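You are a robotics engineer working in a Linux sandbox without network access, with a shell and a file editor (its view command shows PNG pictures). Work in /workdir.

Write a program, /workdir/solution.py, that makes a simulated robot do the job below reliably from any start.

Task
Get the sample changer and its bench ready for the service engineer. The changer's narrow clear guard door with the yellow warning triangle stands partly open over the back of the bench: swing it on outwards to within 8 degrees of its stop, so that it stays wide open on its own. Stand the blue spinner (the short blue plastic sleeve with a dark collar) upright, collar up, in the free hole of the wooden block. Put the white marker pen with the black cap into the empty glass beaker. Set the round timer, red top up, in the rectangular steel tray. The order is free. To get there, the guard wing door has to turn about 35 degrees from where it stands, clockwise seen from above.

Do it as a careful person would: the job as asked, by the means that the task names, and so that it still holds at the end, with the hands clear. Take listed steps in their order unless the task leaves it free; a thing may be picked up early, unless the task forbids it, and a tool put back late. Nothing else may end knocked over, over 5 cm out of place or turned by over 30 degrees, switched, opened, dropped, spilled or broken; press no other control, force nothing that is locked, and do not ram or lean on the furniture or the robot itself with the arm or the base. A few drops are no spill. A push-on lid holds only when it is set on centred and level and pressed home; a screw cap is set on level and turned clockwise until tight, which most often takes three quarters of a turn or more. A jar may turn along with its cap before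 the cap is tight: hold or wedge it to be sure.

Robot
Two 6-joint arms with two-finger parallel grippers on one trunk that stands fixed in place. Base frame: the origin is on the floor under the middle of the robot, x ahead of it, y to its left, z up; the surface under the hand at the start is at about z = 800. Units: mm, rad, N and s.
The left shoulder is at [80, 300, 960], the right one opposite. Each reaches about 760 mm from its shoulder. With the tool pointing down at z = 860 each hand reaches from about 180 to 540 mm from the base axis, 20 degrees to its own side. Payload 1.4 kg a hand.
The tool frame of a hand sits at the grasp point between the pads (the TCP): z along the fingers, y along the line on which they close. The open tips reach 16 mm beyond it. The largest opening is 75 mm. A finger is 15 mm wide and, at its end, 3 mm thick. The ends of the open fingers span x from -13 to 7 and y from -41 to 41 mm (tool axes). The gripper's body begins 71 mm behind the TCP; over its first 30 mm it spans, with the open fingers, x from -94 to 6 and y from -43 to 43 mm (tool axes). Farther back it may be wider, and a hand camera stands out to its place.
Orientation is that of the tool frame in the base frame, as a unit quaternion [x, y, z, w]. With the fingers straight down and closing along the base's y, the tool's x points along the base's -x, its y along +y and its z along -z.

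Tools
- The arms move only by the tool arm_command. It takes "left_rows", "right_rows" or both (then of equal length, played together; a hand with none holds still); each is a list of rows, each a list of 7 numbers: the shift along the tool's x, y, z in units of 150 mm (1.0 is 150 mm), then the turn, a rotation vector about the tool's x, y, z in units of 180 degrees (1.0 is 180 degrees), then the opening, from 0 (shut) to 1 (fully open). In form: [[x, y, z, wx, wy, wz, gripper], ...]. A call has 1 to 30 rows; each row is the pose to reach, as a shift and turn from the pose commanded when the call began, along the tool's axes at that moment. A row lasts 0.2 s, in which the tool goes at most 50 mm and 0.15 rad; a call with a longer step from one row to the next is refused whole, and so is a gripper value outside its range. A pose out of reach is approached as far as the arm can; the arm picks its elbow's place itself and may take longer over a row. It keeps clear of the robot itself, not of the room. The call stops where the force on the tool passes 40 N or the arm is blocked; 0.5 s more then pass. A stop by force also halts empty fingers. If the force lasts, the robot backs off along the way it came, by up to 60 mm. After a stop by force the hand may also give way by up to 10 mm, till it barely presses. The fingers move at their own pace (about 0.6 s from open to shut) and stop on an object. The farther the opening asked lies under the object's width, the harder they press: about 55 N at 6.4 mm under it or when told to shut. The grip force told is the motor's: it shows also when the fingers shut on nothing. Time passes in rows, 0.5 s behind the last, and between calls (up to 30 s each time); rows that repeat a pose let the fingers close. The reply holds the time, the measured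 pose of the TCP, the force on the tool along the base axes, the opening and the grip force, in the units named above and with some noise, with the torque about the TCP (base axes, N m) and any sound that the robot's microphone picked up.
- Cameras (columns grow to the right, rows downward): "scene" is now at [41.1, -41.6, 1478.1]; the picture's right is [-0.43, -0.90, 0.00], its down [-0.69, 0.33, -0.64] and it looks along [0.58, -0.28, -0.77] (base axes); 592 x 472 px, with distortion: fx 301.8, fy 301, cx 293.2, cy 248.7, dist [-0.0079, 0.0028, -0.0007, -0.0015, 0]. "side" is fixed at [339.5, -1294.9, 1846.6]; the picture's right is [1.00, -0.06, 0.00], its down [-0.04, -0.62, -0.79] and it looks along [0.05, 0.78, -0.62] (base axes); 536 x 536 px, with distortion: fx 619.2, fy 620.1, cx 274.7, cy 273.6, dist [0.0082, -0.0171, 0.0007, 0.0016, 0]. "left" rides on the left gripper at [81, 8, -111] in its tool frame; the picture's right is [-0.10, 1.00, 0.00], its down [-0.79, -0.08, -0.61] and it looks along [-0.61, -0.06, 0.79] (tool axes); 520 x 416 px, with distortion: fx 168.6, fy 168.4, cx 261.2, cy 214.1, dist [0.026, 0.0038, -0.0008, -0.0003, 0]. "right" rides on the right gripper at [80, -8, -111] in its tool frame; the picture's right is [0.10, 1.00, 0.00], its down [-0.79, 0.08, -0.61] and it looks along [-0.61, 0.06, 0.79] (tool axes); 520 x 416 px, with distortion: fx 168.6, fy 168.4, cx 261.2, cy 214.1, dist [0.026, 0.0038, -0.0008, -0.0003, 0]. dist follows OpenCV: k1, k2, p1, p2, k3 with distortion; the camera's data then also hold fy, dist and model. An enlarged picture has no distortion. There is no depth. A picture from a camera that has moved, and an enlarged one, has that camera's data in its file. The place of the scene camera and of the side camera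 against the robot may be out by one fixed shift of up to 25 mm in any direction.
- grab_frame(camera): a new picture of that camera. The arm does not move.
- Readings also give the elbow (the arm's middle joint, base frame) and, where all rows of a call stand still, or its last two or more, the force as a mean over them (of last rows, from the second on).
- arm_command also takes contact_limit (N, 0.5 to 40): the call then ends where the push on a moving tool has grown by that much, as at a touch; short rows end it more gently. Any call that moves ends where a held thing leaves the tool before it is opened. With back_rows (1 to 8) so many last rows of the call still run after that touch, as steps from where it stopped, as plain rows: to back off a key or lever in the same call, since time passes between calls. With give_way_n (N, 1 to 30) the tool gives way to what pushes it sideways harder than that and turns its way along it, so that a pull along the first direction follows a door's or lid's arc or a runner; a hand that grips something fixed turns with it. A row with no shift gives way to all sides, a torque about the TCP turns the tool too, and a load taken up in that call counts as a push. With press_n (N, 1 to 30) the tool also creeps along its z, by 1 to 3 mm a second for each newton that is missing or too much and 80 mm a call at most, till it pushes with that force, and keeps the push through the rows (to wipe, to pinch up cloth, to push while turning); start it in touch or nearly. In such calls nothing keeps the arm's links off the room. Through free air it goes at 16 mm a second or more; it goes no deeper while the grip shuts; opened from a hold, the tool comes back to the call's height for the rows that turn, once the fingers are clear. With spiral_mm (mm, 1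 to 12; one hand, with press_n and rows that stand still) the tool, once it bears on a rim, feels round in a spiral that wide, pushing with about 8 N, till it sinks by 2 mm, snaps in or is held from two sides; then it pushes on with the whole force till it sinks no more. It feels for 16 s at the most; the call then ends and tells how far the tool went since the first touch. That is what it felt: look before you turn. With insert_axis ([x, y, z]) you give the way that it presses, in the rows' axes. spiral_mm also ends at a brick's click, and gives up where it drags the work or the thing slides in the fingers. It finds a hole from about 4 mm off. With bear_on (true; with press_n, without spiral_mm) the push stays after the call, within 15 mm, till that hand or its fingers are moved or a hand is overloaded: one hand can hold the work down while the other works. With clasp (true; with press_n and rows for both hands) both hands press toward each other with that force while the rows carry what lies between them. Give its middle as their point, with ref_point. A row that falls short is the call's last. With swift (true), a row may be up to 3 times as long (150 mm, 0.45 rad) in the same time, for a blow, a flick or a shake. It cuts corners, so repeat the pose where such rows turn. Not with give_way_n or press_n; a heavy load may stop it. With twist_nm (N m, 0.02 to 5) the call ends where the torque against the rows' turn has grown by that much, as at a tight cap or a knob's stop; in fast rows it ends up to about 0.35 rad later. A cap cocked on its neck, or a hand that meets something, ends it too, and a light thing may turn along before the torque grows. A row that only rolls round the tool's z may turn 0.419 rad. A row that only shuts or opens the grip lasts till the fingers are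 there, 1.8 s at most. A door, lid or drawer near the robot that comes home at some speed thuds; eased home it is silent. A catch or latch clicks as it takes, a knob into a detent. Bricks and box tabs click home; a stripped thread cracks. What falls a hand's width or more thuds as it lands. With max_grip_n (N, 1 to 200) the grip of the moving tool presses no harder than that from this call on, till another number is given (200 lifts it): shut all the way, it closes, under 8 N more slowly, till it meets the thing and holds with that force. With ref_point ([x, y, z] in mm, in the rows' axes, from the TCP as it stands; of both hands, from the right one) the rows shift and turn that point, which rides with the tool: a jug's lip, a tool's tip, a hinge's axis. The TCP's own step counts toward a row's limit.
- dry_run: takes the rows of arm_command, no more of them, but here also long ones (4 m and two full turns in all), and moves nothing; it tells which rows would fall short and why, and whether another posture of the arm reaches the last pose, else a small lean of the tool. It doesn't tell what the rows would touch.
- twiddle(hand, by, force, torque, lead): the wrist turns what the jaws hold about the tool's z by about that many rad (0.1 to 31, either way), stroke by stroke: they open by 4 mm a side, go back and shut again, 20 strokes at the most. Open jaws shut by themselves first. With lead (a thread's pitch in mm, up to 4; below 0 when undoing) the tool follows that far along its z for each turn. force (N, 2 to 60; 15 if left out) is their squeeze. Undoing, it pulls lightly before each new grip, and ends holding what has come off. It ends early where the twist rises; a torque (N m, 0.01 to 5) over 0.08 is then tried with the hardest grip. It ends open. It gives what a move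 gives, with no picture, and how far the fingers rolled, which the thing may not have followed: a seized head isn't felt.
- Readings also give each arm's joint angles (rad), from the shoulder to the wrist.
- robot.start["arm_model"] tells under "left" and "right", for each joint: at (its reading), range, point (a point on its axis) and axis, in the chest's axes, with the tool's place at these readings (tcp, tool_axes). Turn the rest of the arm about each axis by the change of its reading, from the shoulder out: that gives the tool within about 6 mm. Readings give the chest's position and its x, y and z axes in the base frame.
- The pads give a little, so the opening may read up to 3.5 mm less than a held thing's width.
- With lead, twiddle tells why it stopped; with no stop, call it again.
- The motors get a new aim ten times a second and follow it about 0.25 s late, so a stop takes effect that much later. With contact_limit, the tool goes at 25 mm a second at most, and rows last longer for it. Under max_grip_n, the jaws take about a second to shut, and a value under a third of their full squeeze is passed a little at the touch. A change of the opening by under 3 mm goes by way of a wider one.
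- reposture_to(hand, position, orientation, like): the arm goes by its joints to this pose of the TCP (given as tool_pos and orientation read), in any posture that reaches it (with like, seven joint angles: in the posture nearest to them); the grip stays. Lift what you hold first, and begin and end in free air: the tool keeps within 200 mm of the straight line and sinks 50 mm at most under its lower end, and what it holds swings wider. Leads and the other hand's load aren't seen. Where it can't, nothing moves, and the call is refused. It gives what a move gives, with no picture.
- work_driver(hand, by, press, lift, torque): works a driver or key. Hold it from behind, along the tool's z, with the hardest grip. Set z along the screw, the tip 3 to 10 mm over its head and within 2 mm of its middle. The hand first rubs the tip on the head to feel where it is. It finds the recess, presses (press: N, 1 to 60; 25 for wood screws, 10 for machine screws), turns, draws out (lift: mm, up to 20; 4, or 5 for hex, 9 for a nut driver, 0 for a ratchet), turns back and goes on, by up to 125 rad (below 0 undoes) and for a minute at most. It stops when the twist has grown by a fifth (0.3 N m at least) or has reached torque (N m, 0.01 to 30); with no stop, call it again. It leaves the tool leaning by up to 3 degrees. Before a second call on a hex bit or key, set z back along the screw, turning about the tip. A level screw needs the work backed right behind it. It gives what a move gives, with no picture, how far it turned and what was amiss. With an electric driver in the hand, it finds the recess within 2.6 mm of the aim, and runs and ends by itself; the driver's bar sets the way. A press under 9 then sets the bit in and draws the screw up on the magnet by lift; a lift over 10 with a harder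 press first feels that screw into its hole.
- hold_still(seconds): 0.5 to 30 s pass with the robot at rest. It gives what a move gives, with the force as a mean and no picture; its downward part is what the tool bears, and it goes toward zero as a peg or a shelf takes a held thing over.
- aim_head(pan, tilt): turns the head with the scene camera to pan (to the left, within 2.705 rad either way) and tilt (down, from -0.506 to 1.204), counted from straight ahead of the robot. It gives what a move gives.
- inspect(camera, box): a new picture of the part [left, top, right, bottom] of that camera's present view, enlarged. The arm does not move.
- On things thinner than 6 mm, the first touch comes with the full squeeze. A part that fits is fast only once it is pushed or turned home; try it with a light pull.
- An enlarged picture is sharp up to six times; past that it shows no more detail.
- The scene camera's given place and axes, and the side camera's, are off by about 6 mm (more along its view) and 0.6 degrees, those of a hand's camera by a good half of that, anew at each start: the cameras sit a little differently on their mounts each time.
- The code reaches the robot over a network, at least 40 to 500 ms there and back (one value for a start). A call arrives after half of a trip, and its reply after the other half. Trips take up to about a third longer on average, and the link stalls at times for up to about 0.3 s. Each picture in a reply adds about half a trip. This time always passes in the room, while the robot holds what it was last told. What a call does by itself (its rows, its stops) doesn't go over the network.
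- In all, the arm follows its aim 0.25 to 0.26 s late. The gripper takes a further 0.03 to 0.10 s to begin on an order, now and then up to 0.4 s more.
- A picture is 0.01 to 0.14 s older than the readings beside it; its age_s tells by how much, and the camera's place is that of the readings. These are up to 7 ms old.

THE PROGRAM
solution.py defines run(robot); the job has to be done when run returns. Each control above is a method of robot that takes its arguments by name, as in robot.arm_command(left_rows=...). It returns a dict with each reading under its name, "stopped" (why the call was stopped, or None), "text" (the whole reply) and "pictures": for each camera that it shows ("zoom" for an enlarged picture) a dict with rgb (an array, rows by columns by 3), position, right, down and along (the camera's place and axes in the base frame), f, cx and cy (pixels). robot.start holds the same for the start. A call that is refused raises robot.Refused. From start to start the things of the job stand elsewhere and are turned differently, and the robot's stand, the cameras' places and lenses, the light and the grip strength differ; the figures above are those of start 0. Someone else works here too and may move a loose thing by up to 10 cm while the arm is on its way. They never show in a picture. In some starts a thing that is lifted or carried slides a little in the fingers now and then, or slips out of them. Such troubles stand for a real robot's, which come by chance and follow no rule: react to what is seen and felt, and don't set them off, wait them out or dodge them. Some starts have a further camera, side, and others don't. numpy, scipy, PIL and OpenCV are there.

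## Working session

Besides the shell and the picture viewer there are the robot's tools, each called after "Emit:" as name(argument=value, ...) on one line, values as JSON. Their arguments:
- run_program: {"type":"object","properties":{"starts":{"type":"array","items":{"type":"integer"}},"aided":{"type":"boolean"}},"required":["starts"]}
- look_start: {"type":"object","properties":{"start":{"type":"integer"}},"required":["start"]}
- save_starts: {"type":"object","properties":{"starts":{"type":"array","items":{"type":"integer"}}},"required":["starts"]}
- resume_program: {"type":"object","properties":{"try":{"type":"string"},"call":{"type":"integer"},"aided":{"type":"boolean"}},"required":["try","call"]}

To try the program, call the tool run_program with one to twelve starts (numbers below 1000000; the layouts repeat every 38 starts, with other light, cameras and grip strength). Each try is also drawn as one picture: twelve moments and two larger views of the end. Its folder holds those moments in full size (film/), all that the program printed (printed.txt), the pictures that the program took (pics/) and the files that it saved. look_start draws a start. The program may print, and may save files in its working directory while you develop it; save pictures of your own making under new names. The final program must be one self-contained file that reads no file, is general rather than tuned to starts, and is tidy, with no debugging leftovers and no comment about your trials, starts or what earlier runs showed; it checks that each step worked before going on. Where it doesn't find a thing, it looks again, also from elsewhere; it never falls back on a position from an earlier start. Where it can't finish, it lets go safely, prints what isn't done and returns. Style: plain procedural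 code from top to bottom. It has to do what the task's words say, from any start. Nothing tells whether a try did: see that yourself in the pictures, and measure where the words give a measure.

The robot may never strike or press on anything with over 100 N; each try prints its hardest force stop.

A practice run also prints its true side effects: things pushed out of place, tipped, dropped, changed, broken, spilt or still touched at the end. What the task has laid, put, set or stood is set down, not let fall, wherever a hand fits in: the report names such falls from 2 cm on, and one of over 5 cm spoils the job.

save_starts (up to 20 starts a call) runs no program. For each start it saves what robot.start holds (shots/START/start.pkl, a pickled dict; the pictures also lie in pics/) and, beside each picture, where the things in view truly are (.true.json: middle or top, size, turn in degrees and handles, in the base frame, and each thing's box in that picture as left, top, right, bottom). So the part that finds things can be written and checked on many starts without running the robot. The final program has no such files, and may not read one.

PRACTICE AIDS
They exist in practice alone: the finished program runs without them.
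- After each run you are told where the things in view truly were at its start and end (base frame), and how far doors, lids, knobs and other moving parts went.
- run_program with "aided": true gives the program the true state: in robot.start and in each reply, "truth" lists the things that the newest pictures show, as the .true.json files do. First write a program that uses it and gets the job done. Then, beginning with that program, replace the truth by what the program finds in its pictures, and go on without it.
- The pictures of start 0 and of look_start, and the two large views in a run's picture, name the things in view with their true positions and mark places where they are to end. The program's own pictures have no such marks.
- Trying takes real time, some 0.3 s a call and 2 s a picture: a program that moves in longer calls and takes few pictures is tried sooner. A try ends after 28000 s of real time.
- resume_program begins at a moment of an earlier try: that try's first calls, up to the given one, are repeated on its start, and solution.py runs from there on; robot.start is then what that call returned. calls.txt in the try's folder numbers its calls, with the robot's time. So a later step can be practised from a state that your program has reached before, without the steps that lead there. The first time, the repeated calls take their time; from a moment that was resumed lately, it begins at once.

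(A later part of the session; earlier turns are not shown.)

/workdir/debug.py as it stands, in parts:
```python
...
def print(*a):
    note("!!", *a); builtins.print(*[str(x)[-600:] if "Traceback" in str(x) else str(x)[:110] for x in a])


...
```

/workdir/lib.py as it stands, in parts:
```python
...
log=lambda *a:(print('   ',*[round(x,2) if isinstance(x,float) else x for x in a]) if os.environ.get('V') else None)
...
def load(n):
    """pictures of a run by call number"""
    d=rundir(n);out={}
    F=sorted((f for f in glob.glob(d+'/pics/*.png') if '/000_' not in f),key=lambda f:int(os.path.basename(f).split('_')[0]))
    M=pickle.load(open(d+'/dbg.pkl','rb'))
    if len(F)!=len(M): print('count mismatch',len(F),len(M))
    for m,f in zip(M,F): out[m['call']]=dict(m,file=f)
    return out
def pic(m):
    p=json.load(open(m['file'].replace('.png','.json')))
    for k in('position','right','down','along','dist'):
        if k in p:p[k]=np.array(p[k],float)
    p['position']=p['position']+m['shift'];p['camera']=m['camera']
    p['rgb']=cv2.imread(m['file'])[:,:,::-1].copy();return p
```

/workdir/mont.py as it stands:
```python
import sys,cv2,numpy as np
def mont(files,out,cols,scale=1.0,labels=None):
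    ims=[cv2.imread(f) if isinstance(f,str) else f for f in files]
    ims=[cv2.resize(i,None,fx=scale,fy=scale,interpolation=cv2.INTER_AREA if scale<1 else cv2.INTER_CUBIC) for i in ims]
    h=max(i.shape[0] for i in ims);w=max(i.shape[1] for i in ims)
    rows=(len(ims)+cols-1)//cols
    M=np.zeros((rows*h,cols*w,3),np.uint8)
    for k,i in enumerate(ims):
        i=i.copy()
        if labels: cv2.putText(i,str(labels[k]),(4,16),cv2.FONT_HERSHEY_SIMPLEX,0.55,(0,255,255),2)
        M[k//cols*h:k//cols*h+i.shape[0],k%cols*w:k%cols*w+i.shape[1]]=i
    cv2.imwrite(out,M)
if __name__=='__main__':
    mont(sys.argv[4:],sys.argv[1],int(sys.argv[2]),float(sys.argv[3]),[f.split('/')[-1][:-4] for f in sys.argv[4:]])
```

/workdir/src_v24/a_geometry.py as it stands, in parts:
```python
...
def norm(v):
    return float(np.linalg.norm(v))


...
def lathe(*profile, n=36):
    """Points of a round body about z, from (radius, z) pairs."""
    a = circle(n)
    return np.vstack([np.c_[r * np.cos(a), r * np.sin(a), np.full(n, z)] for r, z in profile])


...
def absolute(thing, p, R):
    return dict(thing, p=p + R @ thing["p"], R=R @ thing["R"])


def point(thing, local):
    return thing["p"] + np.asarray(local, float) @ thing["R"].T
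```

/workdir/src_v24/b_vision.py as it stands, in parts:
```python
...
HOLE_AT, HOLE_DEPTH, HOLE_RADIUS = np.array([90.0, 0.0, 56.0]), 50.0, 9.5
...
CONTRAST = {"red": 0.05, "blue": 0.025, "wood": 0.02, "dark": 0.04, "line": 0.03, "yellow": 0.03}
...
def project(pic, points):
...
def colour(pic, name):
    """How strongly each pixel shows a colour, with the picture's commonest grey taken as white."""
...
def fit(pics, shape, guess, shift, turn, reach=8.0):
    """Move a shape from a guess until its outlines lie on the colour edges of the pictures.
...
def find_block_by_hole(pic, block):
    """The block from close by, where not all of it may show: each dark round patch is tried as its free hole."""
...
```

```bash
cd /workdir && cat lib.py; cat > t43.py <<'EOF'
from lib import *
M=load((int(sys.argv[1]),int(sys.argv[2])));calls=list(map(int,sys.argv[3:]));ims=[]
for m in M:
    if m['call'] in calls:
        P=pic(m);im=P['rgb'][:,:,::-1].copy()
        c=np.clip(colour(P,'dark')*255,0,255).astype(np.uint8)
        tip=project(P,absolute(m['held'][1],*m['pose'])['p']).astype(int)
        x,y=np.clip(tip[0]-80,0,360),np.clip(tip[1]-70,0,256)
        a=cv2.resize(im[y:y+160,x:x+160],(320,320));b=cv2.cvtColor(cv2.resize(c[y:y+160,x:x+160],(320,320)),8)
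        cv2.putText(a,str(m['call']),(5,20),0,.7,(255,0,255),2);ims.append(np.vstack([a,b]))
cv2.imwrite('v/a.png',np.hstack(ims))
EOF
python3 t43.py 38 1046 122 128 130 132 134
```

```text
import glob,pickle,time,json,sys,os
log=lambda *a:(print('   ',*[round(x,2) if isinstance(x,float) else x for x in a]) if os.environ.get('V') else None)
for f in sorted(glob.glob('/workdir/src/[a-e]_*.py')): exec(''.join(l for l in open(f) if not l.strip().startswith('log_')))
np.set_printoptions(precision=1,suppress=True,linewidth=200)
from mont import mont
def draw(pic,shape,t,im=None,col=(0,255,0)):
    if im is None: im=pic['rgb'][:,:,::-1].copy()
    if t:
        for n,P,*_ in shape:
            P=t['p']+P@t['R'].T;P=P[(P-pic['position'])@pic['along']>15]
            if len(P)>3: cv2.polylines(im,[cv2.convexHull((np.clip(project(pic,P),-3000,3000)*16).astype(np.int32))],True,col,1,cv2.LINE_AA,4)
    return im
TRAY=[('x',np.array([[a*100,b*65,25.] for a in(-1,1) for b in(-1,1)]))]
ALL=dict({'tipped timer':TIMER},timer=TIMER,spinner=SPINNER,pen=PEN,beaker=BEAKER,tray=TRAY,block=BLOCK+HOLE)
def rundir(n): return glob.glob('/workdir/runs/%03d_*'%n)[0] if isinstance(n,int) else '/workdir/runs/%03d_start%d'%n
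def load(n):
    """pictures of a run by call number"""
    d=rundir(n);out={}
    F=sorted((f for f in glob.glob(d+'/pics/*.png') if '/000_' not in f),key=lambda f:int(os.path.basename(f).split('_')[0]))
    M=pickle.load(open(d+'/dbg.pkl','rb'))
    if len(F)!=len(M): print('count mismatch',len(F),len(M))
    for m,f in zip(M,F): out[m['call']]=dict(m,file=f)
    return out
def pic(m):
    p=json.load(open(m['file'].replace('.png','.json')))
    for k in('position','right','down','along','dist'):
        if k in p:p[k]=np.array(p[k],float)
    p['position']=p['position']+m['shift'];p['camera']=m['camera']
    p['rgb']=cv2.imread(m['file'])[:,:,::-1].copy();return pTraceback (most recent call last):
  File "/workdir/t43.py", line 4, in <module>
    if m['call'] in calls:
       ~^^^^^^^^
TypeError: 'int' object is not subscriptable
```

View /workdir/v/a.png

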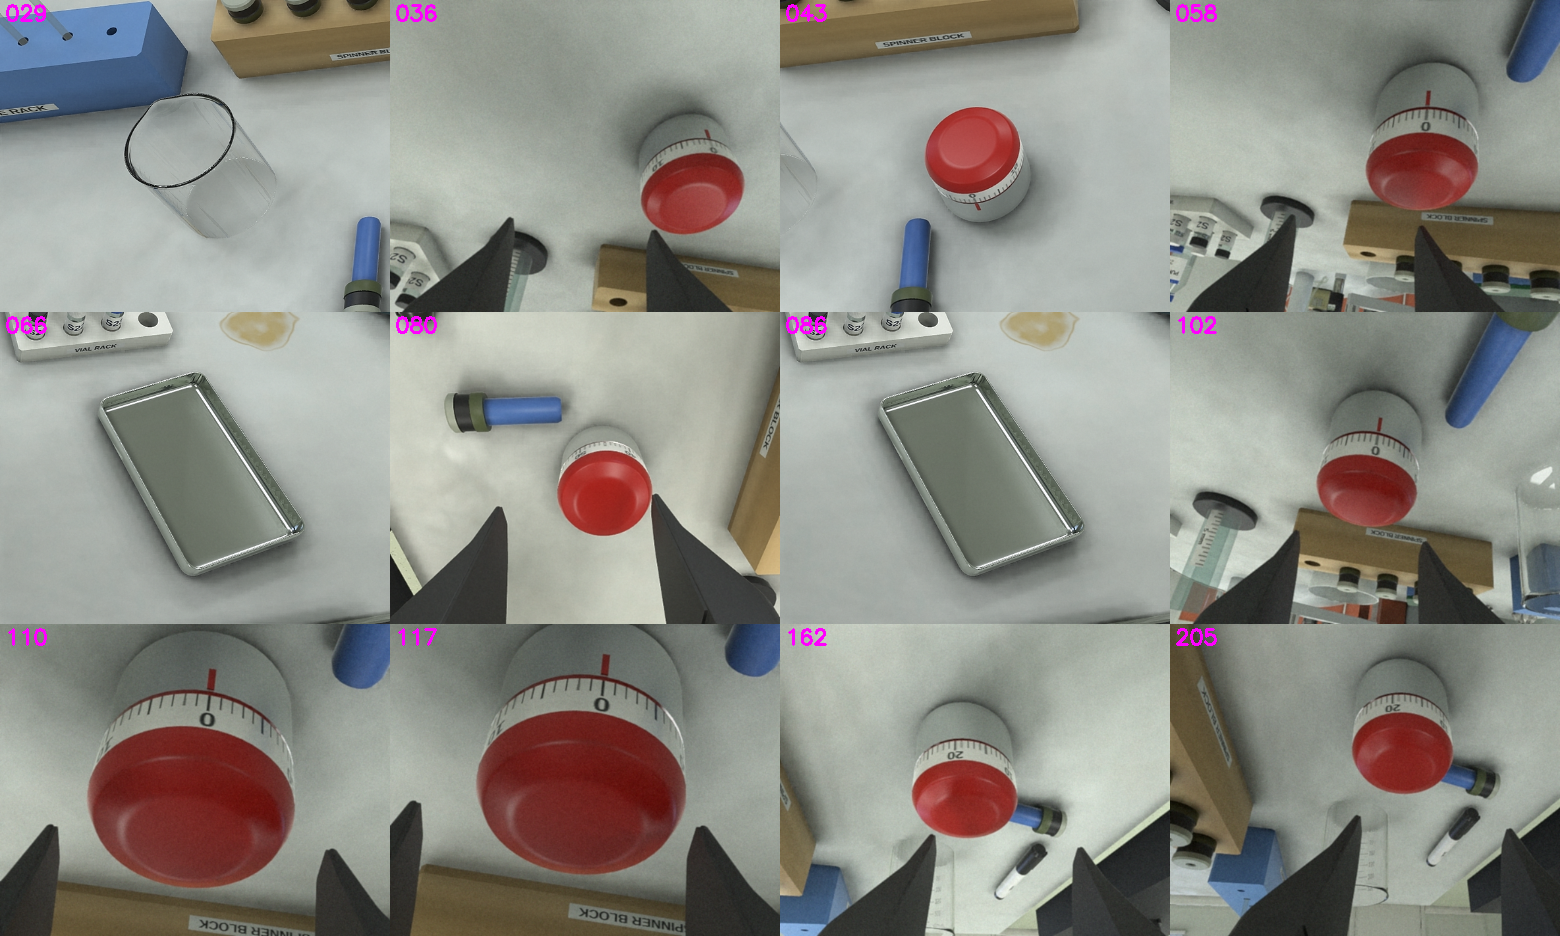

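```bash
cd /workdir && sed -i 's/^for m in M:/for m in M.values():/' t43.py && python3 t43.py 38 1046 122 128 130 132 134
```

```text
(no output)
```

View /workdir/v/a.png

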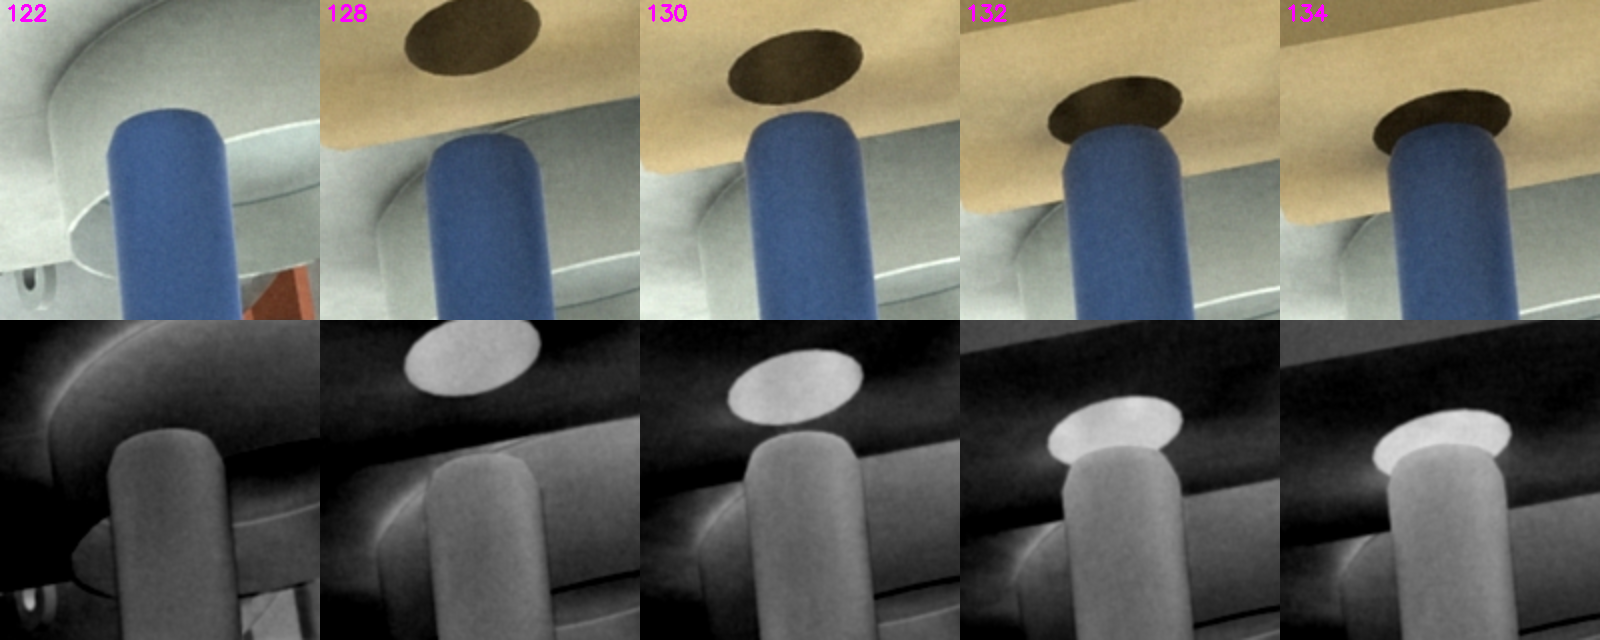

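```bash
cd /workdir && cat > t44.py <<'EOF'
from lib import *
import multiprocessing as mp
CONTRAST['hole']=float(os.environ.get('C',0.1))
def addmap(P):
    colour(P,'dark');m=P['maps']
    # red channel from the stored maps
    rgb=P['rgb'].astype(np.float32)+2
    b=cv2.GaussianBlur(rgb,(0,0),0.6)
    m['hole']=m['dark']+np.maximum(m['blue'],0)
def seqs(d):
    n=int(d[5:8]),int(d.split('start')[1]);M=load(n);ks=sorted(M);out=[]
    txt=open(d+'/log.txt').read().split('\n')
    cur=None
    for l in txt:
        if '] confirm block (' in l: cur=[int(l[1:].split()[0])];out.append(cur)
        elif '] hole [' in l and cur is not None: cur.append(int(l[1:].split()[0]))
    return n,M,[s for s in out if len(s)>3]
def work(d):
    try: n,M,S=seqs(d)
    except Exception as e: return []
    res=[]
    for s in S:
        m=M[s[0]];block=find_block_by_hole(pic(m),m['things']['block'])
        if not block: continue
        PP=[pic(M[k]) for k in s[1:]]
        for P in PP: addmap(P)
        r={}
        for v,(name,turn) in dict(old=('dark',0),col=('hole',0),tilt=('hole',(.02,.02,0))).items():
            hole={'p':point(block,HOLE_AT),'R':block['R']};tr=[]
            for P in PP:
                seen=fit([P],[(name,lathe((HOLE_RADIUS,0)))],hole,5,turn,reach=5)
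                step=norm((seen['p']-hole['p']))
                if seen['score']>.5: hole=seen
                tr.append((step,seen['score'],*(57.3*(hole['R'][:2,2]-block['R'][:2,2]))))
            r[v]=np.array(tr)
        res.append((n,s[0],block['score'],r))
    return res
if __name__=='__main__':
    D=[d for d in sorted(glob.glob('runs/0*')) if int(d[5:8]) in (23,24,38) and os.path.exists(d+'/dbg.pkl')]
    with mp.Pool(6) as p: R=sum(p.map(work,D),[])
    np.set_printoptions(precision=1)
    for n,k,sc,r in R:
        print(n,k,'blk %.2f'%sc,'|',*['%s step %.1f sc %.2f/%.2f |'%(v,t[2:,0].max(),t[1,1],t[-1,1]) for v,t in r.items()],r['tilt'][1,2:],r['tilt'][-3,2:],r['tilt'][-1,2:])
EOF
python3 t44.py
```

```text
(23, 12) 123 blk 0.91 | old step 1.0 sc 1.00/0.72 | col step 1.0 sc 1.00/0.70 | tilt step 1.0 sc 1.00/0.70 | [-0.1 -0. ] [-0. -0.] [ 0. -0.]
(23, 14) 115 blk 0.89 | old step 1.0 sc 1.00/0.80 | col step 1.0 sc 1.00/0.77 | tilt step 0.9 sc 1.00/0.77 | [0.4 0. ] [0.5 0.1] [0.5 0.1]
(23, 17) 130 blk 0.93 | old step 0.9 sc 1.00/0.77 | col step 0.9 sc 1.00/0.75 | tilt step 0.8 sc 1.00/0.75 | [-0.3  0.2] [-0.3  0.2] [-0.2  0.3]
(23, 21) 114 blk 0.90 | old step 1.2 sc 1.00/0.75 | col step 1.2 sc 1.00/0.73 | tilt step 1.2 sc 1.00/0.73 | [-0.2  0.2] [-0.3  0.1] [-0.3  0. ]
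(23, 24) 119 blk 0.91 | old step 0.5 sc 1.00/0.73 | col step 0.5 sc 1.00/0.72 | tilt step 0.5 sc 1.00/0.72 | [0.3 0.2] [0.3 0.2] [0.3 0.2]
(23, 26) 129 blk 0.88 | old step 1.8 sc 1.00/0.65 | col step 1.8 sc 1.00/0.63 | tilt step 1.8 sc 1.00/0.63 | [ 0.1 -0. ] [ 0.1 -0. ] [ 0.3 -0. ]
(23, 30) 119 blk 0.90 | old step 2.4 sc 1.00/0.68 | col step 2.4 sc 1.00/0.65 | tilt step 2.4 sc 1.00/0.65 | [0.8 0.1] [0.8 0.3] [0.9 0.2]
(23, 33) 136 blk 0.92 | old step 1.5 sc 1.00/0.67 | col step 1.6 sc 1.00/0.67 | tilt step 1.5 sc 1.00/0.67 | [ 0.1 -0.1] [ 0.2 -0.1] [ 0.2 -0.1]
(23, 35) 122 blk 0.88 | old step 1.0 sc 1.00/0.77 | col step 1.0 sc 1.00/0.73 | tilt step 0.8 sc 1.00/0.73 | [0.4 0.5] [0.5 0.6] [0.6 0.6]
(24, 110) 144 blk 0.91 | old step 0.6 sc 1.00/0.83 | col step 0.6 sc 1.00/0.78 | tilt step 0.6 sc 1.00/0.78 | [ 0.2 -0.1] [ 0.2 -0.1] [ 0.3 -0. ]
(24, 148) 122 blk 0.89 | old step 1.2 sc 1.00/0.68 | col step 1.2 sc 1.00/0.67 | tilt step 1.3 sc 1.00/0.67 | [-0.4 -0.6] [-0.4 -0.6] [-0.4 -0.6]
(24, 183) 134 blk 0.90 | old step 1.3 sc 1.00/0.65 | col step 1.3 sc 1.00/0.65 | tilt step 1.3 sc 1.00/0.65 | [ 0.1 -0.1] [ 0.1 -0. ] [ 0.1 -0. ]
(24, 220) 115 blk 0.92 | old step 1.4 sc 1.00/0.68 | col step 1.4 sc 1.00/0.67 | tilt step 1.4 sc 1.00/0.67 | [0.5 0.3] [0.6 0.4] [0.7 0.4]
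(24, 269) 118 blk 0.91 | old step 1.8 sc 1.00/0.63 | col step 1.8 sc 1.00/0.63 | tilt step 1.8 sc 1.00/0.63 | [0.4 0.3] [0.5 0.2] [0.5 0.2]
(24, 309) 134 blk 0.92 | old step 0.7 sc 1.00/0.67 | col step 0.6 sc 1.00/0.67 | tilt step 0.6 sc 1.00/0.67 | [0.  0.2] [0.  0.2] [0.  0.2]
(24, 350) 133 blk 0.89 | old step 1.4 sc 1.00/0.68 | col step 1.4 sc 1.00/0.67 | tilt step 1.5 sc 1.00/0.67 | [ 0. -0.] [0.1 0. ] [0.1 0.1]
(24, 391) 110 blk 0.89 | old step 0.8 sc 1.00/0.65 | col step 0.8 sc 1.00/0.65 | tilt step 0.8 sc 1.00/0.65 | [-0.1  0.3] [0.1 0.3] [0.2 0.2]
(24, 433) 117 blk 0.93 | old step 0.6 sc 1.00/1.00 | col step 0.6 sc 1.00/1.00 | tilt step 0.6 sc 1.00/1.00 | [ 0.2 -0. ] [0.1 0. ] [ 0.2 -0.1]
(24, 44) 135 blk 0.88 | old step 1.2 sc 1.00/0.68 | col step 1.2 sc 1.00/0.68 | tilt step 1.1 sc 1.00/0.68 | [-0.6  0.3] [-0.6  0.3] [-0.5  0.3]
(24, 471) 114 blk 0.90 | old step 1.3 sc 1.00/1.00 | col step 1.3 sc 1.00/1.00 | tilt step 1.3 sc 1.00/1.00 | [-0.  -0.1] [ 0.1 -0. ] [0.1 0. ]
(24, 99) 207 blk 0.91 | old step 0.7 sc 1.00/0.72 | col step 0.7 sc 1.00/0.72 | tilt step 0.7 sc 1.00/0.72 | [0.1 0.1] [0.2 0. ] [0.2 0.1]
(38, 1038) 123 blk 0.89 | old step 0.9 sc 1.00/0.82 | col step 0.9 sc 1.00/0.78 | tilt step 0.9 sc 1.00/0.78 | [ 0.1 -0.1] [ 0.2 -0.2] [ 0.2 -0.2]
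(38, 1039) 133 blk 0.92 | old step 1.3 sc 1.00/0.80 | col step 1.3 sc 1.00/0.77 | tilt step 1.3 sc 1.00/0.77 | [ 0. -0.] [ 0.1 -0. ] [ 0.2 -0. ]
(38, 1040) 115 blk 0.89 | old step 0.8 sc 1.00/0.68 | col step 0.8 sc 1.00/0.67 | tilt step 0.8 sc 1.00/0.67 | [-0.1  0.2] [-0.   0.2] [0.1 0.3]
(38, 1041) 119 blk 0.91 | old step 1.1 sc 1.00/0.80 | col step 1.1 sc 1.00/0.75 | tilt step 1.1 sc 1.00/0.75 | [ 0.1 -0.2] [ 0.2 -0.2] [ 0.2 -0.1]
(38, 1042) 134 blk 0.92 | old step 1.2 sc 1.00/0.67 | col step 1.2 sc 1.00/0.67 | tilt step 1.2 sc 1.00/0.67 | [0.2 0.2] [0.2 0.2] [0.2 0.2]
(38, 1043) 118 blk 0.90 | old step 1.4 sc 1.00/0.67 | col step 1.4 sc 1.00/0.65 | tilt step 1.5 sc 1.00/0.65 | [-0.1  0.1] [-0.1  0.1] [0.1 0.2]
(38, 1044) 132 blk 0.89 | old step 1.3 sc 1.00/0.68 | col step 1.3 sc 1.00/0.68 | tilt step 1.2 sc 1.00/0.68 | [ 0.4 -0. ] [ 0.6 -0. ] [ 0.7 -0.1]
(38, 1045) 112 blk 0.89 | old step 1.0 sc 1.00/0.88 | col step 1.0 sc 1.00/0.82 | tilt step 1.0 sc 1.00/0.83 | [0.1 0.2] [0.1 0.2] [0.1 0.2]
(38, 1045) 137 blk 0.91 | old step 0.9 sc 1.00/0.77 | col step 0.9 sc 1.00/0.77 | tilt step 0.9 sc 1.00/0.77 | [ 0.1 -0.1] [ 0.2 -0.2] [ 0.3 -0.1]
(38, 1046) 118 blk 0.63 | old step 3.7 sc 0.77/0.60 | col step 3.4 sc 0.77/0.58 | tilt step 2.0 sc 1.00/0.67 | [-0.3  3.5] [-0.4  4.9] [-0.3  4.9]
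(38, 1046) 141 blk 0.62 | old step 4.9 sc 0.97/0.58 | col step 2.4 sc 0.97/0.58 | tilt step 1.1 sc 1.00/0.65 | [-0.5  3.3] [-0.5  4. ] [-0.3  4.1]
(38, 1046) 163 blk 0.65 | old step 1.7 sc 0.82/0.50 | col step 1.8 sc 0.82/0.48 | tilt step 1.5 sc 1.00/0.63 | [-0.2  3.5] [-0.2  4.8] [-0.2  4.8]
(38, 1047) 167 blk 0.90 | old step 1.1 sc 1.00/0.68 | col step 1.1 sc 1.00/0.65 | tilt step 1.1 sc 1.00/0.65 | [-0.3  0.1] [-0.2  0.2] [-0.1  0.2]
(38, 1048) 119 blk 0.76 | old step 1.0 sc 1.00/0.78 | col step 1.0 sc 1.00/0.77 | tilt step 0.9 sc 1.00/0.77 | [-0.8  0.7] [-1.   0.8] [-1.   0.8]
(38, 1049) 130 blk 0.90 | old step 0.7 sc 1.00/0.85 | col step 0.7 sc 1.00/0.80 | tilt step 0.7 sc 1.00/0.80 | [0.1 0.2] [0.2 0.3] [0.2 0.2]
(38, 1049) 153 blk 0.89 | old step 0.3 sc 1.00/0.77 | col step 0.3 sc 1.00/0.73 | tilt step 0.4 sc 1.00/0.73 | [0.1 0. ] [0.2 0. ] [0.2 0.1]
```

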